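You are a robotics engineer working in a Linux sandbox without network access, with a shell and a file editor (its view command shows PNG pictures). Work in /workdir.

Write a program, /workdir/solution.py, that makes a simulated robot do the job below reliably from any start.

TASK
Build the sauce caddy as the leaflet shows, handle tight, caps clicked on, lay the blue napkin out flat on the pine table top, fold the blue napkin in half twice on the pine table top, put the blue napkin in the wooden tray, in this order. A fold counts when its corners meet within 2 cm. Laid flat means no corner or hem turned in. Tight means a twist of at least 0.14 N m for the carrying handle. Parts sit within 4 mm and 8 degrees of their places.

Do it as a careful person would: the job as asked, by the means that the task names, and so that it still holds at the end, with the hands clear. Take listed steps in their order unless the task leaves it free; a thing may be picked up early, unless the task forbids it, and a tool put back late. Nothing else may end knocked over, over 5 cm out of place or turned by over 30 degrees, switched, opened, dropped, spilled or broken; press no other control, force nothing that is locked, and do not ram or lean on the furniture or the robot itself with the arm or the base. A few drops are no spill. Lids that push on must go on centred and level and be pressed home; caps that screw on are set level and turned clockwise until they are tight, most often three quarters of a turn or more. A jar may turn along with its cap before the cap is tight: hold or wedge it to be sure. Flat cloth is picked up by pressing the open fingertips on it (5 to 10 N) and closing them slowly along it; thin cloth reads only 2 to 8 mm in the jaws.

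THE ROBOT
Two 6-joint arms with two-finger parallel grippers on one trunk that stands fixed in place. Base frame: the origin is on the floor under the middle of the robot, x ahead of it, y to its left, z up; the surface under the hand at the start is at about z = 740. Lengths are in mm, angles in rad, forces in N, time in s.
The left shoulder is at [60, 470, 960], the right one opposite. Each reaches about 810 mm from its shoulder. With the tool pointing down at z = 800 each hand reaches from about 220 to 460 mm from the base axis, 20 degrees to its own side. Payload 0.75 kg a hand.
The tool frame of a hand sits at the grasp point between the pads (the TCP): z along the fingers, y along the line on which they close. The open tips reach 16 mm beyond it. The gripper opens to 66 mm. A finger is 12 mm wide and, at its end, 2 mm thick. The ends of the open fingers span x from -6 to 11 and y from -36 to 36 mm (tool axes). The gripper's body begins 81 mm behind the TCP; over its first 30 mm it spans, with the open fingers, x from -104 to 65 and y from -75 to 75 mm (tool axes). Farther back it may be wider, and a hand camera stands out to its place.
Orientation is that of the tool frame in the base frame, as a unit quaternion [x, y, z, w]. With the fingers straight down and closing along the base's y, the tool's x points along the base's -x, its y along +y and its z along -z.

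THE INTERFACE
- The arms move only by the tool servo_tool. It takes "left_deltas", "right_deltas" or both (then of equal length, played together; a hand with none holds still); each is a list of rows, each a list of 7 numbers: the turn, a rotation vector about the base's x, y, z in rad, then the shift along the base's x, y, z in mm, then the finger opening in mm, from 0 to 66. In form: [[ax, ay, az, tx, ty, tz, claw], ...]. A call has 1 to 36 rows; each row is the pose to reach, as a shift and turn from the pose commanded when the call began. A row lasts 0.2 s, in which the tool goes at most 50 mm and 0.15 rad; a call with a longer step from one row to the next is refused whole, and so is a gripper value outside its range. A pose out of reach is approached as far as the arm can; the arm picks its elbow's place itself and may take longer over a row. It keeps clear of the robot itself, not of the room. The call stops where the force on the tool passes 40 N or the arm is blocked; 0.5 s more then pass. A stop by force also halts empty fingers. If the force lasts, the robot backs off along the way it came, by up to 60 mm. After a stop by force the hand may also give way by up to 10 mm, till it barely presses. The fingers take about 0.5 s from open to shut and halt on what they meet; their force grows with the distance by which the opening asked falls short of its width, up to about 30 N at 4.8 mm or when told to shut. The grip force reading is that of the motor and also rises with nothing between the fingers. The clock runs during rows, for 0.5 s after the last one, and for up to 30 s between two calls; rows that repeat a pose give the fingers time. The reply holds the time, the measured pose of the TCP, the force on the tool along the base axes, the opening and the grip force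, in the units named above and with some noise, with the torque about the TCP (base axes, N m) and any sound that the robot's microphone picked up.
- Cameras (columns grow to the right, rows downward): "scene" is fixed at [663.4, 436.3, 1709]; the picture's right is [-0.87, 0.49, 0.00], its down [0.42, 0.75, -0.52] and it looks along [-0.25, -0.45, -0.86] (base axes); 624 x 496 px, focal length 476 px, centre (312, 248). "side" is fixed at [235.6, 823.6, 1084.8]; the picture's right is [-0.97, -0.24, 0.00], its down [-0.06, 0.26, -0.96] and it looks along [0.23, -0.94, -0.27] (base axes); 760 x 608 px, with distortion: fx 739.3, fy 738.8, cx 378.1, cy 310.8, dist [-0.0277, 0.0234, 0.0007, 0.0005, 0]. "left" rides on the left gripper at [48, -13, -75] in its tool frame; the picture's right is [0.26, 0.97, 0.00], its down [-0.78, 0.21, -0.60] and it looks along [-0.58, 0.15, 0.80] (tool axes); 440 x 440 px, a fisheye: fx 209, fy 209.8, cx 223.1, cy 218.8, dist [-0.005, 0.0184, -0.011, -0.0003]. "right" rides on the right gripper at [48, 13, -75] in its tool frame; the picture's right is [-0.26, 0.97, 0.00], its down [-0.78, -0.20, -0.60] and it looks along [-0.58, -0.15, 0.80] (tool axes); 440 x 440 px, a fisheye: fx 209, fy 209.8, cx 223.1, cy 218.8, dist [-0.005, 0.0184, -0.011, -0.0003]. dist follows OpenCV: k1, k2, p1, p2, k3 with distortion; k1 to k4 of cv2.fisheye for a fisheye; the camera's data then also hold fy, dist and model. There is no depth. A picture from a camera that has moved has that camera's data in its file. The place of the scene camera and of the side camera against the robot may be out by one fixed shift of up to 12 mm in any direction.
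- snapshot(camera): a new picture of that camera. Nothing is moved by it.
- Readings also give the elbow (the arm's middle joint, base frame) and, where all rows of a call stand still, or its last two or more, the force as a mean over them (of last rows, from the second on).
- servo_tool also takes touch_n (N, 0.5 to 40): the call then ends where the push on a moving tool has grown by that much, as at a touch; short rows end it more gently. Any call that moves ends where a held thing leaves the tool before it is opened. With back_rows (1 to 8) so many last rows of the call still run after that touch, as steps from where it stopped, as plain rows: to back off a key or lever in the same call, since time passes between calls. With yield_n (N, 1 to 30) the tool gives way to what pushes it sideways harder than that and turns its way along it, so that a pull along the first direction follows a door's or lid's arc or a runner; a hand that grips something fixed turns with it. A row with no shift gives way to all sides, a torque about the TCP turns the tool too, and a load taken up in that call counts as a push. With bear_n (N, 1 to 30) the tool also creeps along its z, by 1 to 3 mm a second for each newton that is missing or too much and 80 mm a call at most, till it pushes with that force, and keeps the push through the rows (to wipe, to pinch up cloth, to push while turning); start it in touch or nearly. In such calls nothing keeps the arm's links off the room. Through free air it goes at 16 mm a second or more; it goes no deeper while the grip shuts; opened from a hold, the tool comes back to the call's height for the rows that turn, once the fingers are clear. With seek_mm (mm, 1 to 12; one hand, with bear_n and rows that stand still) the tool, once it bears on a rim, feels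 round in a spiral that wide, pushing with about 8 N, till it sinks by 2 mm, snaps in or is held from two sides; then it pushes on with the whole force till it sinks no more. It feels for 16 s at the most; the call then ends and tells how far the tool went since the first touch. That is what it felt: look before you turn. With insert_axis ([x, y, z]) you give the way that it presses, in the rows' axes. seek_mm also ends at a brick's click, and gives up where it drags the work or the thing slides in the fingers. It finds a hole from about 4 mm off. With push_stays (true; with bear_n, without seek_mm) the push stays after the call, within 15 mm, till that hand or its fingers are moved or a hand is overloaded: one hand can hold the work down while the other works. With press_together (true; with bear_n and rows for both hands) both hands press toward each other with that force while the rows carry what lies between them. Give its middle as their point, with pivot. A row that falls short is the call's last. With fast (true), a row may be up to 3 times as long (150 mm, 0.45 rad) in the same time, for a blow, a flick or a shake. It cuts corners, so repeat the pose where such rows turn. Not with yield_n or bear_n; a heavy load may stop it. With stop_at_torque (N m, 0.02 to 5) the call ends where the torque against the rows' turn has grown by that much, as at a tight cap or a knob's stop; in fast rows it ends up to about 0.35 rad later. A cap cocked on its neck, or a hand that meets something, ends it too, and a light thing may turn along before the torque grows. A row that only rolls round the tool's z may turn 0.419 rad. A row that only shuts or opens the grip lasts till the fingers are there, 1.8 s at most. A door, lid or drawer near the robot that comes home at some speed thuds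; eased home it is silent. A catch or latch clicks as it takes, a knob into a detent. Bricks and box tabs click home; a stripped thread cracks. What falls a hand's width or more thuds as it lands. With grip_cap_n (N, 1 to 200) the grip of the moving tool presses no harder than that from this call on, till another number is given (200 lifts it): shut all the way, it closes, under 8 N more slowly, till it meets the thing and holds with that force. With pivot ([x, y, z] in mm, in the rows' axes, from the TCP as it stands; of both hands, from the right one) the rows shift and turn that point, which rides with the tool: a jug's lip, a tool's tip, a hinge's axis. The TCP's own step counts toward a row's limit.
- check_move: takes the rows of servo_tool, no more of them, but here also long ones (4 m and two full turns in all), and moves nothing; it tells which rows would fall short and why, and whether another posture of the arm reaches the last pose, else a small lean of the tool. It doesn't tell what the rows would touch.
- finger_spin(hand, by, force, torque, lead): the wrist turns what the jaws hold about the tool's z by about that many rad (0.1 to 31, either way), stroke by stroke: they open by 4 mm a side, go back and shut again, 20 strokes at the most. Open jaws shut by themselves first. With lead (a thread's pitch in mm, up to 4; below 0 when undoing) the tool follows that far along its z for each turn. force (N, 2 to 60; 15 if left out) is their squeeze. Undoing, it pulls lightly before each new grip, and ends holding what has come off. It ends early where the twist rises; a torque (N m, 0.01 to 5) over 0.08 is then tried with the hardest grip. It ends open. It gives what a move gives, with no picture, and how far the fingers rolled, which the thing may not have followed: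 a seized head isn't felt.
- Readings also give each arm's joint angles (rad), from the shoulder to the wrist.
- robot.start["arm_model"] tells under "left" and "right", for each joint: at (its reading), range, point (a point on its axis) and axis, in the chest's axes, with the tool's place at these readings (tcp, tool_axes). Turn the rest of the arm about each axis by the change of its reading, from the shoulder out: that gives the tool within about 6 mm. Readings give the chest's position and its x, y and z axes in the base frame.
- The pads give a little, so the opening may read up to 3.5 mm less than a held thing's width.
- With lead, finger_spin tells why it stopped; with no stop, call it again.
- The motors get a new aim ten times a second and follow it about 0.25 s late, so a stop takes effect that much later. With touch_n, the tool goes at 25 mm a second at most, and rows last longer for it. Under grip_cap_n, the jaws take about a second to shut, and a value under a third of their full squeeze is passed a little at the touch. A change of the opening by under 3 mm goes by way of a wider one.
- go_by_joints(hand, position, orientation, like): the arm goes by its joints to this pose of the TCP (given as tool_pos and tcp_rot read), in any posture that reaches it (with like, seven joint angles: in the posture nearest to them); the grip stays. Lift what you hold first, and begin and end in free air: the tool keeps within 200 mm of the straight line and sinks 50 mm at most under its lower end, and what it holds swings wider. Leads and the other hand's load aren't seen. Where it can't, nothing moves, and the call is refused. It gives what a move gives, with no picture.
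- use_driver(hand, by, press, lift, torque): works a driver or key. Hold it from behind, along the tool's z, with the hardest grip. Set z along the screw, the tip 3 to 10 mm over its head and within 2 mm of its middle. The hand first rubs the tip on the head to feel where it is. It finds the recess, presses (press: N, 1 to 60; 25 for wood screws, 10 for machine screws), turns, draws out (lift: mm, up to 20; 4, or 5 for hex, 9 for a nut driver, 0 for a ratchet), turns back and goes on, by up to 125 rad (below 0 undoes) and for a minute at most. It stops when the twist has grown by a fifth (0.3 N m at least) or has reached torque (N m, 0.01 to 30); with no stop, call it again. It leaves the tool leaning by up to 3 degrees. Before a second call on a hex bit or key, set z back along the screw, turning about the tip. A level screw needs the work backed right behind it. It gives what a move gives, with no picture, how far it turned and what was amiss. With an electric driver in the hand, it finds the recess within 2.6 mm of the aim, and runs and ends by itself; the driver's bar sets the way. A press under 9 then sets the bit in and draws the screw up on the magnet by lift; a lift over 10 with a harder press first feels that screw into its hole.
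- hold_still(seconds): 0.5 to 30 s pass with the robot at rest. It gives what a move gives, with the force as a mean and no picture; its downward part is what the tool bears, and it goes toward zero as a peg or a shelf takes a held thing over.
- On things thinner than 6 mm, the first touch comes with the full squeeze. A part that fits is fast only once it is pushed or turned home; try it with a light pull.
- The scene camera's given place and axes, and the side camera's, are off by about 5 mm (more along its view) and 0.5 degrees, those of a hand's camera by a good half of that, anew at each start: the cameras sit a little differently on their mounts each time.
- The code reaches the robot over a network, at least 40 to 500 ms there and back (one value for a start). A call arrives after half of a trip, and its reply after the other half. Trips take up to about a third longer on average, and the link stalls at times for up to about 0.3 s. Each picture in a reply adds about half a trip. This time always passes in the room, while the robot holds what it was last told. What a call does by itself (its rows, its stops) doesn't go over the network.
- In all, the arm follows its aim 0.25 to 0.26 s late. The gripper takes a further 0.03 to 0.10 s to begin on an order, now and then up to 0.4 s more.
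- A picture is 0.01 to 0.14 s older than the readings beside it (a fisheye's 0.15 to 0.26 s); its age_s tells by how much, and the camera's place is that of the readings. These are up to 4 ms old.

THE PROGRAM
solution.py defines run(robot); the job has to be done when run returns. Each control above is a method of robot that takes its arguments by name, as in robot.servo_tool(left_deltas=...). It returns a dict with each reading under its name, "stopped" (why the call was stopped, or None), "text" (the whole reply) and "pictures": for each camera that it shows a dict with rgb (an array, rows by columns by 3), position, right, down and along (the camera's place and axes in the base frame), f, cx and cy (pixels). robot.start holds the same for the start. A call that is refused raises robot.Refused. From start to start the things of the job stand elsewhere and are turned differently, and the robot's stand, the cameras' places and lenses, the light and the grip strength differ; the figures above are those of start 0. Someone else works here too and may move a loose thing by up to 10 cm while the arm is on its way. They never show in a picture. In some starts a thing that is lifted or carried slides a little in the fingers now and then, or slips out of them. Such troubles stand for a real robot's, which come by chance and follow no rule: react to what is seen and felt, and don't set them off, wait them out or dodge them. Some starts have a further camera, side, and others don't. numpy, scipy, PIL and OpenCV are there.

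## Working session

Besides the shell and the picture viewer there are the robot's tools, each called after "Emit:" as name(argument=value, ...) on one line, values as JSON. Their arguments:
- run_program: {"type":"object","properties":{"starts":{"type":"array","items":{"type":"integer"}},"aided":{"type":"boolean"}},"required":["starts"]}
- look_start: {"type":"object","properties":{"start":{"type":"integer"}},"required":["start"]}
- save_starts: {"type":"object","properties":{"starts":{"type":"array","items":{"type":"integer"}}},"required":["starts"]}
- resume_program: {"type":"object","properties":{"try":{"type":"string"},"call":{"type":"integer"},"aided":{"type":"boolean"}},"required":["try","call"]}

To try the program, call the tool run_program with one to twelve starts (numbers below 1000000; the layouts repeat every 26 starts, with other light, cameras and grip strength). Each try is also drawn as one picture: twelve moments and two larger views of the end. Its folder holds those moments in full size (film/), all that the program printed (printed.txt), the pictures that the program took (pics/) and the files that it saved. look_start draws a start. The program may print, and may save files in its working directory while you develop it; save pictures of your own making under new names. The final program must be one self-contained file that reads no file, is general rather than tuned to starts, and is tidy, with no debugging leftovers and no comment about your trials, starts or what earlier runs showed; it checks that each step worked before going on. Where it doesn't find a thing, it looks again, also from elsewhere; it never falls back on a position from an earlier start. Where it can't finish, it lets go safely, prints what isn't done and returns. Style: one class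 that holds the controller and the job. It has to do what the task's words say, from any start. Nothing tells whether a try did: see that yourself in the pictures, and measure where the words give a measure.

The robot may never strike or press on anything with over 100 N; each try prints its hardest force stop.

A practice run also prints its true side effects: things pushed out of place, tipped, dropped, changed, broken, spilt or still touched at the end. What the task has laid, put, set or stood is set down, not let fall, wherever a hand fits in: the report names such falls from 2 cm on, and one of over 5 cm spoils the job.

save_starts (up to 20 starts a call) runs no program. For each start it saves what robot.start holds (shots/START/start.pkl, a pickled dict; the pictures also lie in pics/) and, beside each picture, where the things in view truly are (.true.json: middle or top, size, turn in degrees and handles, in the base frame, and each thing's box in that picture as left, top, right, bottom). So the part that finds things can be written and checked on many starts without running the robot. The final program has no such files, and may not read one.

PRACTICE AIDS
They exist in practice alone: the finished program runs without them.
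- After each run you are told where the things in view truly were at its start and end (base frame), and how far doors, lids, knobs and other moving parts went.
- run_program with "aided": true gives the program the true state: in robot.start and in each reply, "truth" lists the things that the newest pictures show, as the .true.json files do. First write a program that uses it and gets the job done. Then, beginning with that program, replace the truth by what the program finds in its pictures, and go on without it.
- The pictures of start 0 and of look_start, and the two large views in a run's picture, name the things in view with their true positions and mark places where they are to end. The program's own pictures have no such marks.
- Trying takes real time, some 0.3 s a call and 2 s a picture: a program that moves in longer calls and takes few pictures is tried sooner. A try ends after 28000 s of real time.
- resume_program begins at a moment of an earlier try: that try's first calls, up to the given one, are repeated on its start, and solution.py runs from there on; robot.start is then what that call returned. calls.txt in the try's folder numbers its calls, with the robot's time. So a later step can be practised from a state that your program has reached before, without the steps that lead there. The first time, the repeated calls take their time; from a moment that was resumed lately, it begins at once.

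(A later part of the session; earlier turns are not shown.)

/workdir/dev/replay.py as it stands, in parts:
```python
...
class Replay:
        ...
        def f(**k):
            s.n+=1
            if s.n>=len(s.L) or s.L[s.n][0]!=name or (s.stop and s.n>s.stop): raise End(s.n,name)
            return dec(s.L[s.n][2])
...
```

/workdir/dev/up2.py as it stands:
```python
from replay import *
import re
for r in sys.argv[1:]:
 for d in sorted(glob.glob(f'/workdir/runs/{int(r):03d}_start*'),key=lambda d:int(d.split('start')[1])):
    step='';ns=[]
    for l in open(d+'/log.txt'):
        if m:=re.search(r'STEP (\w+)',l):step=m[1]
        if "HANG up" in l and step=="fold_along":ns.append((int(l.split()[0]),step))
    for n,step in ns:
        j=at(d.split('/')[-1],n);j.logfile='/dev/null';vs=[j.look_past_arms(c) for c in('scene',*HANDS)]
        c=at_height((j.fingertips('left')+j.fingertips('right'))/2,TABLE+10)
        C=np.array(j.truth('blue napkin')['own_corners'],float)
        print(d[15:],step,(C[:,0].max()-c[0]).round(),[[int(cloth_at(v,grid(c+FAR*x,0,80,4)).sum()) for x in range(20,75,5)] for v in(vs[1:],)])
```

```bash
cd /workdir/dev; sed -i 's/for x in range(20,100,10)\] for v in(vs,vs\[1:\])/for x in range(20,75,5)] for v in(vs[1:],)/; s/if .HANG up. in l:ns/if "HANG up" in l and step=="fold_along":ns/' up2.py; python3 up2.py 90; python3 cl2.py 90 8 60 86 164 216 242 268 294 >/dev/null; python3 - <<'E'
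import glob,cv2,numpy as np,re
rows=[]
for d in sorted(glob.glob('/workdir/runs/090_start*'),key=lambda d:int(d.split('start')[1])):
    L=open(d+'/log.txt').read();n1=int(re.findall(r'(\d+) t\d+ STEP fold_along',L)[-1])
    fs=sorted(glob.glob(d+'/top_*.png'));ns=[int(f[-8:-4]) for f in fs];i=max(k for k,n in enumerate(ns) if n<=n1)
    a=cv2.imread(fs[i])[120:320,50:390];b=cv2.imread(fs[i+2])[120:320,120:320];r=np.hstack([a,b]);cv2.putText(r,d[23:],(2,12),0,.5,(0,0,200));rows.append(r)
cv2.imwrite('/workdir/v/a.png',np.vstack([np.hstack(rows[i:i+3]) for i in range(0,12,3)]))
E
```

```text
90_start8 fold_along -4.0 [[37, 32, 17, 0, 0, 0, 0, 0, 0, 0, 0]]
90_start34 fold_along 53.0 [[30, 5, 0, 21, 21, 21, 10, 0, 0, 0, 0]]
90_start60 fold_along -2.0 [[35, 23, 13, 0, 0, 0, 0, 0, 0, 0, 0]]
90_start86 fold_along -2.0 [[40, 39, 7, 0, 0, 0, 0, 0, 0, 0, 0]]
90_start112 fold_along 61.0 [[21, 15, 12, 14, 15, 15, 14, 5, 0, 0, 0]]
90_start138 fold_along -0.0 [[29, 13, 0, 0, 0, 0, 0, 0, 0, 0, 0]]
90_start164 fold_along -7.0 [[36, 27, 18, 7, 0, 0, 0, 0, 0, 0, 0]]
90_start190 fold_along -4.0 [[35, 27, 1, 0, 0, 0, 0, 0, 0, 0, 0]]
90_start216 fold_along -4.0 [[36, 25, 15, 0, 0, 0, 0, 0, 0, 0, 0]]
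90_start242 fold_along -6.0 [[35, 19, 0, 0, 0, 0, 0, 0, 0, 0, 0]]
90_start268 fold_along 1.0 [[36, 25, 0, 0, 0, 0, 0, 0, 0, 0, 0]]
90_start294 fold_along -5.0 [[19, 17, 13, 10, 6, 0, 0, 0, 0, 0, 0]]
```

View /workdir/v/a.png

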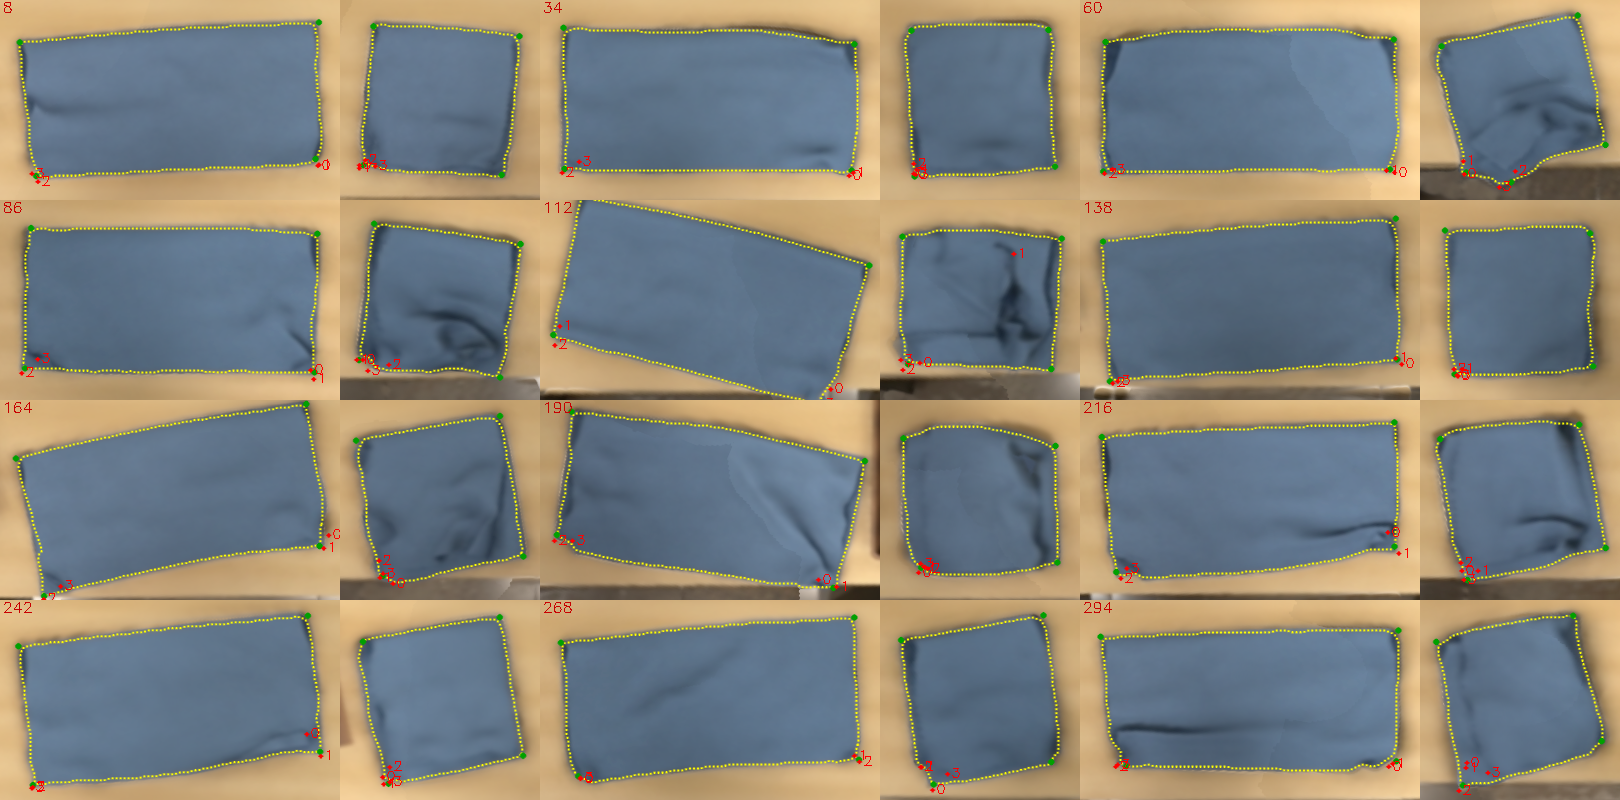

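```bash
cd /workdir; wc -l src/*; cat src/85_napkin.py
```

```text
   199 src/10_geometry.py
   391 src/20_vision.py
   180 src/25_cloth.py
    76 src/30_room.py
   154 src/50_motion.py
   287 src/60_seeing.py
   144 src/70_planning.py
   361 src/80_caddy.py
   551 src/85_napkin.py
     3 src/99_run.py
  2346 total

    # ------------------------------------------------------------ handling cloth

    def fingertips(self, hand):
        pos, rot = self.tool(hand)
        return pos + rot @ FINGERTIP

    def upright(self, hand):
        """The tool's rotation, were it to point straight down."""
        return pointing(bearing(self.tool(hand)[1][:, 1]) - np.pi / 2)

    def leaning(self, hand, point, rot):
        """The tool's pose with its fingertips at a point, leaning out as far as reach demands."""
        axis, spare = unit(np.cross(point - SHOULDER[hand], UP)), .3 * ramp(point[2] - TABLE, 130, 250)
        for lean in np.arange(0, 1.65, .04):
            leant = turn(axis * lean) @ rot
            pose = point - leant @ FINGERTIP, leant
            q = self.joints_for(hand, pose)
            if q[1] < JOINT_HIGH[1] - .01 and q[2] > JOINT_LOW[2] + .15 + spare * ramp(q[4], .3, .8):
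                break
        return pose

    def lead(self, ways, speed=.6, rest=1, **options):
        """Leads fingertips along ways of (point, rotation); tells whether all got there with cloth."""
        tracks = {}
        for hand, way in ways.items():
            start = (self.fingertips(hand), self.tool(hand)[1])
            tracks[hand] = self.line(hand, [self.leaning(hand, *pose) for a, b in zip([start, *way], way)
                                            for pose in between(a, b, 3)])
        if self.apart(tracks) > min(0, self.apart({hand: track[:1] for hand, track in tracks.items()}) - 10):
            self.follow(tracks, speed, rest, **options)
        return self.holds(ways) and all(norm(self.fingertips(hand) - way[-1][0]) < 35
                                        for hand, way in ways.items())

    def lift(self, hands, height, speed=.6):
        return self.lead({hand: [(self.fingertips(hand) + UP * height, self.tool(hand)[1])]
                          for hand in hands}, speed)

    def holds(self, hands):
        return all(self.gap(hand) > .5 and self.arms[hand].gap == 0 for hand in hands)

    def look_past_arms(self, name):
        """A view in which the arms and the caddy are masked."""
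        view = self.isolate(self.look(name), self.things['table'])
        for hand in set(HANDS) - {name}:
            centres, radii = self.arm_spheres(hand, [self.joints(hand)])
            sizes = (radii + 12) * view.focal[0] / norm(centres[0] - view.pos)
            for pixel, size in zip(np.clip(project(view, centres[0]), -2000, 2000), sizes):
                for mask in (view.free, view.real):
                    cv2.circle(mask, pixel.astype(int).tolist(), int(size) + 1, 0, -1)
        return view

    def view_napkin(self):
        """The napkin's outline, as the fixed camera and both hands see it from above."""
        for _ in range(4):
            poses, near = {}, self.napkin
            for hand in HANDS:
                place = np.array([np.clip(near[0], 340, 400), near[1] + 230 * SIDE[hand], TABLE + 240])
                poses[hand] = self.leaning(hand, place, pointing(-1.4 * SIDE[hand], .55))
                self.arms[hand].gap = OPEN
            self.swing_to(poses, rest=2)
            views = [self.look_past_arms(name) for name in ('scene', *HANDS)]
            outline = cloth_outline(views, at_height(near, TABLE + 2), 300, 450, 2)
            self.recheck(views, self.things['tray'])
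            self.draw('view', views, outline)
            if outline is None:
                views = self.overview() + self.sweep()
                outline = cloth_outline(views, self.things['table'].pos + UP * 2, 350, 700, 5)
            if outline is not None:
                self.napkin = outline.mean(0)
                if norm(self.napkin - near) < 130 and len(views) == 3:
                    return outline
        raise RuntimeError('the napkin is not to be found')

    def pinch_options(self, hand, spot, turning):
        """Costs and poses for setting the fingertips on a spot and turning afterward, the best first."""
        if distance_to(self.things['tray'], spot.pos) < spot.width / 2 + 12:
            return []
        poses, penalties = [], []
        for step, tilt in product(range(24), (0, .15, .3, .5, .7, .9, -.15, -.3, -.5, -.7, -.9)):
            heading = bearing(spot.across) + np.pi / 2 + step * np.pi / 12
            pos, rot = pinch_pose(spot.pos, pointing(heading, tilt))
            poses.append((pos, rot))
            q = self.joints_for(hand, (pos, rot))
            penalties.append(spot.strict * abs(wrap(step * np.pi / 12, np.pi)) + spot.upright * abs(tilt)
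                             + 5 * ramp(abs(q[5]), 1.6, 2.6) + 3 * ramp(q[1], 1.16, 1.2)
                             + 9 * ramp(abs(wrap(heading + turning + spot.spin + .8 * SIDE[hand])), 2, 2.5))
        cost = self.awkwardness(hand, poses, OPEN, HOVER) + penalties
        return [(cost[i], poses[i]) for i in np.argsort(cost)[:25] if np.isfinite(cost[i])]

    def pinch_poses(self, spots):
        """The cost of getting at these spots, one for each hand named, and the poses for it."""
        best, turning = (np.inf, None), 0.
        if len(spots) == 2 and spots['left'].width > 1:
            turning = np.pi / 2 - bearing(spots['left'].pos - spots['right'].pos)
        for choice in product(*[self.pinch_options(hand, spot, turning) for hand, spot in spots.items()]):
            cost, poses = sum(c[0] for c in choice), dict(zip(spots, (c[1] for c in choice)))
            if cost < best[0]:
                room = self.apart({hand: [self.joints_for(hand, pose)] for hand, pose in poses.items()})
                cost += 3 * np.exp(-room / 25) if room > 20 else np.inf
            if cost < best[0]:
                best = (cost, poses)
        return best

    def share_out(self, *spots):
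        """The cost of getting at one spot or two, and which hand is to take which."""
        choices = [dict(zip(hands, spots)) for hands in permutations(HANDS)]
        costs = [self.pinch_poses(choice)[0] for choice in choices]
        return min(costs), choices[np.argmin(costs)]

    def hover(self, spots):
        """Brings the hands to just above their spots; tells whether they can get there."""
        _, poses = self.pinch_poses(spots)
        if poses is None:
            return False
        for hand in set(HANDS) - set(spots):
            self.park(hand)
        for hand, spot in spots.items():
            self.arms[hand].gap = spot.width
            spot.rot = turn(np.cross(spot.across, UP) * spot.dip) @ poses[hand][1]
        self.swing_to({hand: self.overhead(hand, pose, TABLE + 130) for hand, pose in poses.items()})
        self.follow({hand: self.line(hand, [raised(pose, 45)]) for hand, pose in poses.items()}, .6, rest=2)
        return all(norm(self.tool(hand)[0] - raised(pose, 45)[0]) < 25 for hand, pose in poses.items())

    def aim(self, spots):
        """Corrects the spots by what each hand sees from just above; tells whether the cloth is there."""
        for hand, spot in spots.items():
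            middle = at_height(spot.tip + spot.inward * 15, TABLE + 3)
            outline = cloth_outline([self.look_past_arms(hand)], middle, 36, 36, 1)
            if outline is None:
                return False
            depths = outline @ spot.inward
            cap = outline[depths < depths.min() + 14].mean(0)
            shift = at_height(cap - spot.inward * (cap @ spot.inward - depths.min() + 1) - spot.tip, 0)
            self.say('AIM', hand, shift.round(1), round(shift @ spot.inward, 1), 'dip', round(spot.rot[2, 1] * np.sign(spot.rot[:, 1] @ spot.across), 2), spot.width, spot.depth)
            if norm(shift) > 30:
                return False
            spot.pos, spot.tip = spot.pos + shift, spot.tip + shift
        return True

    def touch_down(self, spots, force):
        for hand, spot in spots.items():
            self.settle(hand, raised(pinch_pose(spot.pos, spot.rot), 8), 2.)
        self.stay(spots, 6, **bearing_down(force))

    def pinch(self, spots):
        """Presses the fingertips on the cloth, level, shuts them along it and lifts a little."""
        self.touch_down(spots, 8)
        for _ in range(2):
            closing = {hand: self.tool(hand)[1][:, 1] for hand in spots}
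            self.send({hand: [(np.zeros(3), turn(np.cross(UP, y) * (y[2] - spots[hand].rot[2, 1])))] * 3
                       for hand, y in closing.items()}, **bearing_down(8))
        self.say('LANDED', {hand: [*(self.fingertips(hand) - spot.pos).round(1).tolist(), round(float(dip_of(spot, self.tool(hand)[1])), 3)] for hand, spot in spots.items()})
        self.slide_fingers(spots, 0., {hand: np.r_[np.cross(spot.across, UP) * spot.roll, spot.anchor / 2]
                                       for hand, spot in spots.items()}, **bearing_down(8))
        self.say('SHUT', {hand: [*(self.fingertips(hand) - spot.pos).round(1).tolist(), round(float(dip_of(spot, self.tool(hand)[1])), 3)] for hand, spot in spots.items()})
        return self.lift(spots, 22, .3)

    def take(self, spots):
        """Pinches the cloth up; a hand that misses it tries again, wider and at another slant."""
        if not self.hover(spots):
            return False
        missing = spots
        for slant in (.02, -.04, .03, 0):
            if not self.aim(missing):
                return False
            self.pinch(missing)
            self.say('NIP', [(spot.roll, spot.width, self.holds([hand])) for hand, spot in missing.items()])
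            missing = {hand: spot for hand, spot in spots.items() if not self.holds([hand])}
            if not missing:
                return True
            for hand, spot in missing.items():
                self.arms[hand].gap = spot.width = min(spot.width + 7, OPEN)
                spot.pos, spot.roll = spot.pos + spot.anchor * 4, .007 - spot.roll
                spot.rot = turn(np.cross(spot.across, UP) * slant) @ spot.rot
            self.lead({hand: [(at_height(spot.pos, TABLE + 45), spot.rot)] for hand, spot in missing.items()}, rest=3)
        return False

    def release(self, hands, drifts=None):
        self.slide_fingers(hands, 30., drifts)
        self.lift(hands, 100, .4)

    def give_up_hold(self):
        """Lowers whatever cloth a hand still holds onto the table, and lets go of it."""
        holding = [hand for hand in HANDS if self.holds([hand])]
        if len(holding) == 1 and self.fingertips(*holding)[2] > TABLE + 90:
            self.arms[OTHER[holding[0]]].gap = OPEN
            self.park(OTHER[holding[0]])
            self.trail(*holding)
        if holding:
            self.lead({hand: [(at_height(self.fingertips(hand), TABLE + 15), self.tool(hand)[1])]
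                       for hand in holding})
            self.slide_fingers(holding, 40.)
        for hand in HANDS:
            if self.fingertips(hand)[2] < TABLE + 80:
                self.lift([hand], 100)

    # ------------------------------------------------------------ laying the napkin flat

    def choose_bench(self):
        """The middle of a free patch of table, within reach of both hands, to spread the napkin on."""
        table, tray, leaflet = (self.things[name] for name in ('table', 'tray', 'leaflet'))
        places = grid((420, 0, TABLE), 30, 300, 5)
        patches = places[:, None] + grid(np.zeros(3), NAPKIN / 2, NAPKIN / 2, 30)
        room = np.minimum(room_among([table, leaflet], patches) - 20, room_among([leaflet, tray], patches) - 35)
        wish = (400, min(0, table.pos[1] + 130), TABLE)
        return places[(norm(places - wish) - 10 * np.minimum(room.min(1), 0)).argmin()]

    def trail(self, hand):
        """Lets the cloth hang from one hand, and draws it out along the table."""
        def way(*stations):
            return {hand: [(np.array([390, first + (last - first) * share, TABLE + z]), pointing(-1.3 * SIDE[hand]))
                           for share, z in stations]}

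        first = np.clip(self.bench[1] + (-170 if hand == 'left' else 230), -200, 200)
        last = np.clip(first + 410 * SIDE[hand], self.bench[1] - 140, self.things['caddy'].pos[1] - 210)
        return (self.lift([hand], 150, 1.) and self.lead(way((0, 400)), 1., rest=4)
                and self.lead(way((.4, 290), (.88, 65))) and self.lead(way((.95, 30), (1, 10))))

    def hang_out(self, place):
        """Raises the cloth with both hands and brings them side by side, leaning apart as need be."""
        chord = self.fingertips('left') - self.fingertips('right')
        start = (self.fingertips('right') + chord / 2, rot_z(bearing(chord) - np.pi / 2))
        end, ways = (place + UP * 335, np.eye(3)), {}
        for lean in (.2, .4, .6, .8):
            holds = {hand: (np.array([0, SIDE[hand] * norm(chord) / 2, 0]),
                            rot_x(-lean * SIDE[hand]) @ start[1].T @ self.upright(hand)) for hand in HANDS}
            if self.apart({hand: [self.joints_for(hand, self.leaning(hand, *compose(raised(end, -300), hold)))]
                           for hand, hold in holds.items()}) > 25:
                break
        for hand, hold in holds.items():
            now = compose(invert(start), (self.fingertips(hand), self.tool(hand)[1]))
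            ways[hand] = list(map(compose, between(start, end, 4), between(now, hold, 4)))
        return self.lead(ways) and {hand: hold[1] for hand, hold in holds.items()}

    def span(self):
        return norm(self.fingertips('left') - self.fingertips('right'))

    def tauten(self, force=3):
        """Draws the hands apart until the cloth between them is taut."""
        for hand in HANDS * 2:
            before = self.span()
            self.stay([hand], 14, bear_n=force, insert_axis=[0, SIDE[hand], 0])
            if self.span() < before + 12 or not self.holds(HANDS):
                break
        self.hang('taut')

    def spread(self, sense):
        """Lets the cloth hang taut between both hands; lays it out toward the robot, or away at -1."""
        def ways(*stations):
            return {hand: [(np.array([x, self.bench[1] + SIDE[hand] * self.span() / 2, TABLE + z]), rot)
                           for x, z in stations] for hand, rot in rots.items()}

        rots = self.lift(HANDS, 120) and self.hang_out(self.bench)
        if not rots:
            return False
        self.tauten()
        depth = np.interp(self.span(), (180, 255, 380), (310, 280, 210))
        first, last = np.clip(self.bench[0] + sense * 230, 190, 640), self.bench[0] - sense * 126 + 6
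        return (self.lead(ways((first, depth + 30)), rest=4)
                and self.lead(ways(*[(first + (last - first) * share, z)
                                     for share, z in ((.03, depth + 12), (.26, depth - 35), (.92, 20), (1, 6))])))

    def take_by_hem(self, outline, least, turn_over):
        """Spreads the cloth by the ends of what looks most like a hem; tells whether there was one."""
        for pair in likely_hems(outline, self.crease)[:4]:
            cost, spots = self.share_out(*[corner_spot(*ends) for ends in permutations(pair.ends)])
            self.say('PAIR', round(pair.score, 2), [c.pos[:2].round().tolist() for c in pair.ends], cost)
            if pair.score > least and cost < 16:
                break
        else:
            return False
        chord = spots['left'].pos - spots['right'].pos
        sense = np.sign((outline.mean(0) - spots['right'].pos) @ np.cross(chord, UP))
        if turn_over is None:
            turn_over = sense > 0 and self.crease < self.bench[0]
        self.crease = np.inf
        self.say('OVER', turn_over)
        if self.take(spots) and self.spread(-sense if turn_over else sense):
            self.napkin, self.crease = self.bench, self.fingertips('left')[0]
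            if turn_over:
                self.uncurl(dict.fromkeys(HANDS, sense * FAR * 22), 4)
            else:
                self.release(HANDS)
        return True

    def take_by_tip(self, outline):
        """Trails the cloth by a corner that sticks far out."""
        self.crease = np.inf
        for corner in sorted(corners_of(outline), key=lambda c: 30 * c.angle - norm(c.pos - outline.mean(0))):
            cost, spots = self.share_out(corner_spot(corner))
            if cost < 8:
                if self.take(spots) and self.trail(*spots):
                    self.napkin = self.bench
                    self.release(spots)
                return
        raise RuntimeError('no hand can get at the napkin')

    def smooth_hem(self, outline, hem):
        """Pins the cloth with one finger of each hand, strokes a corner flat with the other, and pulls it into place."""
        spots = {hand: stroke_spot(outline, hem, LEFT * SIDE[hand]) for hand in HANDS}
        if not self.hover(spots):
            return
        self.touch_down(spots, 6)
        closing = {hand: self.tool(hand)[1][:, 1] for hand in HANDS}
        drifts = {hand: np.r_[0, 0, 0, P['drift'] * y * np.sign(y @ spots[hand].across)]
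                  for hand, y in closing.items()}
        self.slide_fingers(HANDS, max(spot.stroke for spot in spots.values()), drifts, **bearing_down(6))
        pull = (self.bench - self.napkin) @ hem
        if pull > 18:
            self.say('PULL', pull)
            self.lead({hand: [(self.fingertips(hand) + hem * (pull - 8), self.tool(hand)[1])] for hand in HANDS},
                      .3, **bearing_down(4))
        self.lift(HANDS, 80)

    def smooth(self, outline):
        """Smooths the near hem and the far one, until the napkin lies on the bench; gives its outline then."""
        hem = FAR if self.napkin[0] < self.bench[0] - 15 else -FAR
        for count in range(4):
            self.smooth_hem(outline, hem)
            outline, hem = self.view_napkin(), -hem
            if area(outline) < .75 * NAPKIN ** 2 or count and abs(self.napkin[0] - self.bench[0]) < 25:
                break
        return outline

    def lay_flat(self):
        """Takes the napkin up and lays it out anew until it lies flat; gives its corners."""
        self.crease, before, tolerance = np.inf, 0., 13.5
        for attempt in range(18):
            outline, turn_over = self.view_napkin(), None
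            self.bench = self.choose_bench()
            share = area(outline) / NAPKIN ** 2
            self.say('FLAW', unevenness(outline), sides_of(quadrangle(outline)).round(), chamfers(outline).round(), share)
            if share > .77:
                turn_over = False
            if share > .77 and norm(self.napkin - self.bench) < 70:
                outline = self.smooth(outline)
                self.say('FLAW', unevenness(outline), sides_of(quadrangle(outline)).round(), chamfers(outline).round())
                if unevenness(outline) < tolerance and abs(self.napkin[0] - self.bench[0]) < 30:
                    return quadrangle(outline)
                turn_over, tolerance = chamfers(outline).max() > 17, min(tolerance + 1.5, 17)
            stuck = self.crease < np.inf and share < min(.5, 1.05 * before)
            if stuck or not self.take_by_hem(outline, .3 if attempt else 1.5, turn_over):
                self.take_by_tip(outline)
            self.give_up_hold()
            before = share
        raise RuntimeError('the napkin would not lie flat')

    # ------------------------------------------------------------ folding and putting away

    def fold(self, corners, bite, dip, thickness):
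        """Takes the far corners up and turns them over onto the near ones."""
        def ways(*stations):
            ends = {hand: inside(targets[hand], inset, inset) for hand, inset in insets.items()}
            chord = ends['left'] - ends['right']
            excess = unit(chord) * max(norm(chord) - span, 0)
            ends = {hand: end - excess * (SIDE[hand] - doubled) / 2 for hand, end in ends.items()}
            return {hand: [(at_height(start + (ends[hand] - start) * share, TABLE + z),
                            rot_x(-SIDE[hand] * .25 * doubled * ramp(z, -5, 50))
                            @ rot_z(spots[hand].spin * min(1, 1.2 * share)) @ spots[hand].rot)
                           for share, z in stations] for hand, start in starts.items()}

        spots = {hand: fold_spot(corner_of(corners, FAR, LEFT * SIDE[hand]), bite, dip) for hand in HANDS}
        targets = {hand: corner_of(corners, -FAR, LEFT * SIDE[hand]) for hand in HANDS}
        doubled = sides_of(corners).min() < 200
        if doubled:
            spots['left'].upright, spots['right'].upright, spots['right'].dip = 5., .5, .03
        if not self.take(spots):
            return False
        self.hang('held')
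        self.say('TILT', [spot.rot[2, 0].round(2) for spot in spots.values()])
        starts = {hand: self.fingertips(hand) for hand in HANDS}
        insets = {hand: .62 * (spot.width - 5) for hand, spot in spots.items()}
        width = max(norm(spots['left'].tip - spots['right'].tip), norm(targets['left'].pos - targets['right'].pos) - 4)
        span = width - sum(insets.values())
        if not self.lead(ways((.08, 50), (.25, 95), (.5, 118)), .4, rest=2):
            return False
        self.hang('up')
        views = self.measure_corners(targets.values())
        behind = at_height((self.fingertips('left') + self.fingertips('right')) / 2 + FAR * 78, TABLE + 10)
        if doubled and cloth_at(views[1:], grid(behind, 20, 80, 4)).sum() > 8:
            self.say('LOST')
            self.slide_fingers(['right'], 30.)
            return False
        if not self.lead(ways((.66, 106), (.8, 80)), .35, rest=2):
            return False
        self.measure_corners(targets.values())
        if not (self.lead(ways((.91, 50), (.98, 24)), .35, rest=2) and self.lead(ways((1, thickness + 3)), .3)):
            return False
        self.hang('down')
        tips = {hand: -inward_of(target) * (spots[hand].width - 5) for hand, target in targets.items()}
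        if doubled:
            self.stay(['right'], 6, push_stays=True, **bearing_down(4))
            self.uncurl({'left': tips.pop('left')}, thickness - 2)
        self.uncurl(tips, thickness)
        self.hang('off')
        self.napkin = corners.mean(0) - FAR * HALVED / 2
        return True

    def uncurl(self, tips, height):
        """Lets go of corners that were turned over, and brushes their curled tips out along these vectors."""
        self.slide_fingers(tips, 40.)
        self.hang('open')
        self.lead({hand: [(at_height(self.fingertips(hand) + unit(tip) * way, TABLE + height), self.tool(hand)[1])
                          for way in (8, norm(tip) + P['beyond'])] for hand, tip in tips.items()}, .25)
        self.hang('wiped')
        if P['iron']:
            self.stay(tips, 7, **bearing_down(5))
            self.hang('pressed')
        self.lift(tips, 100, .4)

    def fold_across(self, corners):
        return self.fold(corners, P['bite1'], .025, 5)

    def measure_corners(self, corners):
        """Fits corners of the cloth to what the cameras see; gives the views."""
        views = [self.look_past_arms(name) for name in ('scene', *HANDS)]
        for corner in corners:
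            self.measure(views, corner, [0, 0, .06, 25, 25, 0], reaches=(40, 25, 14, 8, 5))
        return views

    def fold_along(self, corners):
        if np.ptp(corners[:, 1]) > np.ptp(corners[:, 0]):
            self.swivel(corners)
            corners = quadrangle(self.view_napkin())
        return self.fold(corners, P['bite2'], P['dip2'], 9)

    def swivel(self, corners):
        """Slides the napkin round by a quarter turn under the fingertips."""
        spots = {hand: press_spot(inside(corner_of(corners, -FAR * SIDE[hand], LEFT * SIDE[hand]), 32, 32))
                 for hand in HANDS}
        if not self.hover(spots):
            return
        self.touch_down(spots, 3)
        start = (corners.mean(0), corner_of(corners, FAR, LEFT).rot)
        place = self.bench + (-5, np.clip(70 - self.bench[1], -75, 130), 2)
        way = between(start, (place, rot_z(-np.pi / 2)), 4)
        self.lead({hand: [compose(pose, compose(invert(start), (self.fingertips(hand), self.upright(hand))))
                          for pose in way] for hand in HANDS}, .4, **bearing_down(3))
        self.hang('swivelled')
        self.lift(HANDS, 80)
        self.napkin = place

    def draw_into_tray(self, corners):
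        """Takes the folded napkin by its closed corner and draws it, low, over a corner of the tray."""
        hand, back = 'right', corner_of(corners, FAR, -LEFT)
        self.find_tray()
        tray, spot = self.things['tray'], fold_spot(back, P['bite3'], .03)
        entry = least_turned(tray.rot @ rot_z(np.pi / 4), rot_z(bearing(tray.pos - self.bench - FAR * 60)))[:, 0]
        spot.spin = wrap(bearing(entry) - bearing(-spot.inward))
        if not self.take({hand: spot}):
            return False
        self.hang('held')
        start, rim = at_height(self.fingertips(hand), TABLE), tray.pos - entry * 120
        curve = CubicHermiteSpline((0, 1), (start, rim), norm(rim - start) * np.array([-spot.inward, entry]))
        hold = rot_z(-bearing(-spot.inward)) @ self.upright(hand)
        way = [(curve(t) + UP * min(P['high'], 300 * t), rot_z(bearing(curve(t, 1))) @ hold) for t in np.linspace(0, 1, 9)[1:]]
        if not self.lead({hand: way}, .4):
            return False
        self.hang('rim')
        if not self.lead({hand: [(tray.pos + UP * (P['high'] + 10), way[-1][1])]}, .3):
            return False
        self.hang('mid')
        if not self.lead({hand: [(tray.pos + entry * x + UP * z, way[-1][1]) for x, z in ((50, 55), (72, 18))]}, .3):
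            return False
        self.hang('down')
        self.release([hand], {hand: np.r_[0, 0, 0, -entry / 2]})
        self.hang('laid')
        self.napkin = tray.pos
        return True

    def find_tray(self):
        """Measures the tray anew; gives the views of it."""
        tray = self.things['tray']
        for _ in range(3):
            if tray.pos is None:
                self.locate(tray)
            close = self.look_at(tray.pos, grid(tray.pos + UP * 270, 120, 120, 60))
            views = [self.look_past_arms('scene')] + close
            if self.recheck(views, tray):
                return views
            tray.pos = None
        raise RuntimeError('the tray is not to be found')

    def view_in_tray(self):
        """The napkin's outline if it lies wholly in the tray, else None."""
        view, tray = self.find_tray()[-1], self.things['tray']
        outline = cloth_outline([view], tray.pos + UP * 10, 250, 250, 2)
        self.draw('tray', [view], outline)
        if outline is None or abs((outline - tray.pos) @ tray.rot).max() > BOX['tray'][0] - 4:
            return None
        return outline

    def put_napkin_away(self):
        """Goes from step to step as each is seen to have worked, and back if the napkin is upset."""
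        steps = [(self.fold_across, FLAT), (self.fold_along, HALVED), (self.draw_into_tray, HALVED)]
        self.heap = np.zeros((0, 3))
        for _ in range(5):
            self.steps_done = 1
            corners, size = self.lay_flat(), (FLAT, FLAT)
            self.steps_done = 2
            for _ in range(8):
                step, length = steps[self.steps_done - 2]
                self.say('STEP', step.__name__)
                step(corners)
                self.give_up_hold()
                stowed = self.view_in_tray() if step == self.draw_into_tray else None
                outline = self.view_napkin() if stowed is None else stowed
                corners = quadrangle(outline)
                self.say('FLAW', flaw(outline, HALVED, length), sides_of(corners).round())
                if flaw(outline, HALVED, length) < 40 and (step != self.draw_into_tray or stowed is not None):
                    self.steps_done, size = self.steps_done + 1, (HALVED, length)
                elif flaw(outline, *size) > 13:
                    break
                if self.steps_done == len(STEPS):
                    return
        raise RuntimeError('the napkin would not stay neatly folded')

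    # ------------------------------------------------------------ the job

    def free_hands(self):
        """Sets down whatever the hands hold, and takes them out of the way."""
        for hand, arm in self.arms.items():
            if arm.load is not None and arm.load.kind == 'caddy':
                self.lower(hand, at_height(arm.load.pos, TABLE))
                self.let_go(hand)
            elif arm.load is not None:
                spots = self.free_spots(arm.load)
                self.set_down(hand, spots[(norm(spots - arm.load.pos) + norm(spots - SHOULDER[hand]).clip(450)).argmin()])
        self.give_up_hold()
        for hand in HANDS:
            self.park(hand)

    def attempt(self, step, *arguments):
        """Tells whether a step could be done; if not, says why and frees the hands."""
        try:
            step(*arguments)
            return True
        except (RuntimeError, self.robot.Refused) as trouble:
            print(f'Trouble: {trouble}.')
        if step != self.free_hands:
            self.attempt(self.free_hands)
        return False

    def run(self):
        if self.attempt(self.survey) and self.attempt(self.build_caddy):
            self.say('BUILT')
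            self.steps_done = 1
            for step in (self.free_hands, self.put_napkin_away, self.free_hands):
                self.attempt(step)
        print('Not done: ' + '; '.join(STEPS[self.steps_done:]) if STEPS[self.steps_done:] else 'All done.')
```

```bash
cd /workdir; cat src/25_cloth.py; cat src/99_run.py; cat dev/body; cat dev/keys.py; cat dev/x2.py
```

```text
# ---------------------------------------------------------------- the napkin's shape

def cloth_at(views, points):
    """Which points look like cloth in all the views that can tell."""
    cloth = bare = 0
    for view in views:
        pixels = project(view, points)
        weight = sample(view.real, pixels) * view.focal[0] / norm(points - view.pos)
        cloth += weight * sample(view.maps['cloth'], pixels)
        bare += weight * sample(view.maps['bare'], pixels)
    return cloth > len(views) * bare + .1


def cloth_outline(views, centre, half_x, half_y, step):
    """The largest patch of cloth on a level, as points 1 mm apart that run anticlockwise."""
    points = grid(centre, half_x, half_y, step).reshape(-1, int(2 * half_x / step) + 1, 3)
    mask = cv2.morphologyEx(cloth_at(views, points).astype(np.uint8), cv2.MORPH_OPEN, np.ones((3, 3)))
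    contours, _ = cv2.findContours(mask, cv2.RETR_EXTERNAL, cv2.CHAIN_APPROX_NONE)
    contour = max(contours, key=cv2.contourArea, default=None)
    if contour is None or cv2.contourArea(contour) * step ** 2 < 600:
        return None
    edge = gaussian_filter1d(points[contour[::-1, 0, 1], contour[::-1, 0, 0]], 1, axis=0, mode='wrap')
    run = np.cumsum(norm(edge - np.roll(edge, 1, 0)))
    return np.transpose([np.interp(np.arange(run[-1]), run, axis, period=run[-1]) for axis in edge.T])


def area(outline):
    return np.cross(outline, np.roll(outline, -1, 0))[:, 2].sum() / 2


def edge_line(run):
    """A point on the straight line through a run of points, and its direction along the run."""
    dx, dy, x, y = cv2.fitLine(run[:, :2].astype(np.float32), cv2.DIST_HUBER, 0, .01, .01).ravel()
    direction = np.array([dx, dy, 0.])
    return np.array([x, y, run[0, 2]]), direction * np.sign((run[-1] - run[0]) @ direction)


def crossing(line, other):
    return line[0] + line[1] * (np.cross(other[0] - line[0], other[1])[2]
                                / (np.cross(line[1], other[1])[2] + 1e-9))


def corners_of(outline):
    """The outline's salient corners, anticlockwise."""
    ahead, behind = np.roll(outline, -24, 0) - outline, np.roll(outline, 24, 0) - outline
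    angles = (bearing(behind.T) - bearing(ahead.T)) % (2 * np.pi)
    corners = []
    for index in np.flatnonzero((angles < 2.6) & (angles == minimum_filter1d(angles, 41, mode='wrap'))):
        first, second = [edge_line(outline[(index + sign * np.arange(8, 45)) % len(outline)])
                         for sign in (1, -1)]
        pos = crossing(first, second)
        blunt = norm(outline[index] - pos)
        angle = (bearing(second[1]) - bearing(first[1])) % (2 * np.pi)
        corners.append(Record(index=index, pos=pos if blunt < 7 else outline[index], angle=angle,
                              inward=rot_z(angle / 2) @ first[1], blunt=blunt))
    return corners


def quadrangle(outline):
    """Where the four straight sides that fit an outline meet, anticlockwise."""
    box = cv2.boxPoints(cv2.minAreaRect(outline[:, :2].astype(np.float32)))
    ends = sorted(norm(outline[:, :2] - corner).argmin() for corner in box)
    sides = [edge_line(outline[np.linspace(a, b, 60)[6:-6].astype(int) % len(outline)])
             for a, b in zip(ends, [*ends[1:], ends[0] + len(outline)])]
    return np.array([crossing(sides[k - 1], sides[k]) for k in range(4)])


def cloth_corner(pos, facing, side):
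    """A corner whose frame's x points out over its hem, and whose flank is on the left (1) or right (-1)."""
    return Record(name='corner', kind='corner', colour='cloth', side=side, pos=pos, rot=rot_z(bearing(facing)))


def corner_of(corners, hem, flank):
    """The corner between the sides that face these two ways."""
    facings = unit(np.cross(np.roll(corners, -1, 0) - corners, UP))
    k = (facings @ hem).argmax()
    side = int(np.cross(hem, flank)[2])
    return cloth_corner(corners[(k + (side > 0)) % 4], facings[k], side)


def inside(corner, from_hem, from_flank):
    return at_height(corner.pos - corner.rot @ (from_hem, corner.side * from_flank, 0), TABLE)


def inward_of(corner):
    return unit(inside(corner, 1, 1) - inside(corner, 0, 0))


def sides_of(corners):
    return norm(np.roll(corners, -1, 0) - corners)


def flaw(outline, width, length):
    """By how much an outline misses a rectangle of this size: in a side, a diagonal or a corner."""
    corners = quadrangle(outline)
    diagonals = norm(corners[:2] - corners[2:])
    return max(*abs(np.sort(sides_of(corners)) - (width, width, length, length)),
               abs(diagonals[0] - diagonals[1]) / 2, *chamfers(outline))


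def chamfers(outline):
    """How far a four-sided outline falls short of each of its corners."""
    return norm(outline[:, None] - quadrangle(outline)).min(0)


def unevenness(outline):
    """How much of a corner or hem is missing from the outline of the flat napkin."""
    return max(*chamfers(outline), *abs(sides_of(quadrangle(outline)) - FLAT) / 2,
               .85 * (FLAT - area(outline) / FLAT))


def likely_hems(outline, crease):
    """Pairs of corners with a long, straight edge between them, the most like a hem first.

    Edges along the crease, the line by which the cloth was last held, count for less.
    """
    pairs = []
    for a, b in permutations(corners_of(outline), 2):
        length = norm(b.pos - a.pos)
        run = np.roll(outline, -a.index, 0)[:(b.index - a.index) % len(outline)]
        bulge = (run - a.pos) @ np.cross(unit(b.pos - a.pos), UP)
        score = min(length, 290) / 100 - max(length - 315, 0) / 15 - bulge.max() / 30 + bulge.min() / 80
        for corner in (a, b):
            score -= max(corner.angle - 1.6, .3 * (1.4 - corner.angle), 0) + min(corner.blunt, 10) / 30
        if max(abs(a.pos[0] - crease), abs(b.pos[0] - crease)) < 60:
            score -= 2
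        if length > 165 and score > 0:
            pairs.append(Record(score=score, ends=(a, b)))
    return sorted(pairs, key=lambda pair: -pair.score)


def nip_spot(tip, inward, across, depth, width):
    """Where and how to pin the cloth with one finger and sweep its tip up against it with the other."""
    return Record(tip=tip, inward=inward, depth=depth, pos=tip + inward * depth, across=across, width=width,
                  strict=4, upright=2., anchor=across, dip=P['dip'], roll=P['roll'], spin=0.)


def dip_of(spot, rot):
    """By what angle the tool's outer finger is lower than its inner one."""
    return rot[2, 1] * np.sign(rot[:, 1] @ spot.across)


def corner_spot(corner, other=None):
    """The nip for a corner, at best nearly square to the hem that leads to another."""
    across = corner.inward
    if other is not None:
        normal = unit(np.cross(UP, other.pos - corner.pos))
        across = unit(across + normal * (normal @ across) * 1.4)
    return nip_spot(corner.pos, corner.inward, across, P['depth'], 30.)


def press_spot(pos):
    """Where to set the shut fingers on the cloth."""
    return Record(pos=pos, across=FAR, width=1., strict=0, upright=1.5, anchor=np.zeros(3), dip=0., spin=0.)


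def stroke_spot(outline, hem, flank):
    """Where to set the shut fingers behind a corner, though it be turned in, and how far to open them."""
    corner = corner_of(quadrangle(outline), hem, flank)
    depth = np.clip(2 * norm(outline - corner.pos).min() + 12, 34, 64)
    spot = press_spot(corner.pos + inward_of(corner) * depth)
    spot.across, spot.stroke, spot.strict, spot.dip = inward_of(corner), min(depth + 10, OPEN), 4, -.0007 * depth
    return spot


def fold_spot(corner, bite, dip):
    """The nip that takes all layers of a corner, this far along its diagonal, to turn it over."""
    spot = nip_spot(corner.pos, inward_of(corner), inward_of(corner), (bite - 5) / 2, bite + 5.)
    spot.dip, spot.roll, spot.spin = dip, .001, -corner.side * P['spin']
    return spot


def bearing_down(force):
    return dict(bear_n=force, insert_axis=[0, 0, -1])


P = dict(depth=12., dip2=.04, drift=.65, spin=1.45, bite1=28, bite2=35, bite3=45, high=62, iron=0, beyond=22, dip=.03, roll=.006)



def run(robot):
    Job(robot).run()
P.update(dict(A=dict(dip2=.04,bite2=35),B=dict(dip2=.06,bite2=29))[key])
prep(job);limit(470)
try:c=job.lay_flat();del job.view_napkin
except KeyError:
    del job.view_napkin;o=job.view_napkin();c=quadrangle(o);job.say('TIMEOUT',unevenness(o))
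    if unevenness(o)>30:raise
def do(step,c):
    job.say('STEP',step.__name__,key);r=step(c);job.give_up_hold();o=job.view_napkin();c=quadrangle(o)
    job.say('FLAW',flaw(o,146,290 if step==job.fold_across else 146),sides_of(c).round());return r,c
r,c=do(job.fold_across,c)
if not r:r,c=do(job.fold_across,c)
r,c=do(job.fold_along,c)
if r and job.reading['t']<560:job.say('STEP tray');r=job.draw_into_tray(c);job.give_up_hold()
import pickle,sys,json
S=[8+26*k for k in range(12)];K={}
for i,s in enumerate(S):
    st=pickle.load(open(f'/workdir/shots/{s}/start.pkl','rb'))
    K[int(round(st['left_tool_pos'][0]*10))]=sys.argv[1][i%len(sys.argv[1])]
    if len(sys.argv)>2:
        j=json.load(open(f'/workdir/shots/{s}/pics/000_scene.true.json'));j=j if isinstance(j,list) else j['things']
        print(s,'side' in st['pictures'],st['left_tool_pos'],[t.get('own_corners') for t in j if 'napkin' in t['name']],[t['centre'] for t in j if 'leaf' in t['name']])
assert len(K)==12
print('KEYS=',K)
rng=np.random.default_rng(int(abs(job.reading['left_tool_pos'][0]*10+job.reading['right_tool_pos'][1]*1000)))
key=KEYS.get(int(round(job.reading['left_tool_pos'][0]*10)),'A')
def clear(job,t,to):
    for _ in range(3):
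        c=job.grasp_costs('right',t,(t.pos,t.rot),22)
        if job.pick('right',t,TILTS[c.argmin()]):
            s=job.free_spots(t);job.set_down('right',s[norm(s-to).argmin()]);break
        if t.pos is None:job.locate(t)
def prep(job):
    job.survey();job.say('VAR',key)
    c=job.things['caddy'];d=rot_z(.245)@LEFT;R=pointing(.245-np.pi/2);p=at_height(c.pos-d*92,TABLE+36)
    job.park('right');job.arms['left'].gap=OPEN;job.travel('left',(p+UP*70,R));job.move('left',(p,R),speed=.4,rest=1);job.move('left',(p+d*105,R),speed=.3,rest=1)
    job.move('left',(p+d*90,R),(p+d*90+UP*120,R));c.pos=np.array([366.,273,TABLE]);job.park('left')
    job.attempt(clear,job,job.things['handle'],(430,-620,TABLE))
    job.attempt(clear,job,min((t for t in job.things.values() if t.kind=='cap'),key=lambda t:abs(t.pos[1])),(560,-620,TABLE))
    job.heap=np.zeros((0,3));job.free_hands();job.say('BUILT')
    job.choose_bench=lambda:np.array([420.,-20,TABLE]);job.bench=job.choose_bench()
def cycle(job,tray):
    c=job.lay_flat()
    for step in (job.fold_across,job.fold_along):
        for _ in range(3):
            job.say('STEP',step.__name__);r=step(c);job.give_up_hold();c=quadrangle(job.view_napkin())
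            if r:break
    if tray:
        job.say('STEP tray');job.draw_into_tray(c);job.give_up_hold();job.view_in_tray()
def limit(T):
    view=job.view_napkin
    def v():
        o=view()
        if job.reading['t']>T:raise KeyError('time')
        return o
    job.view_napkin=v
```

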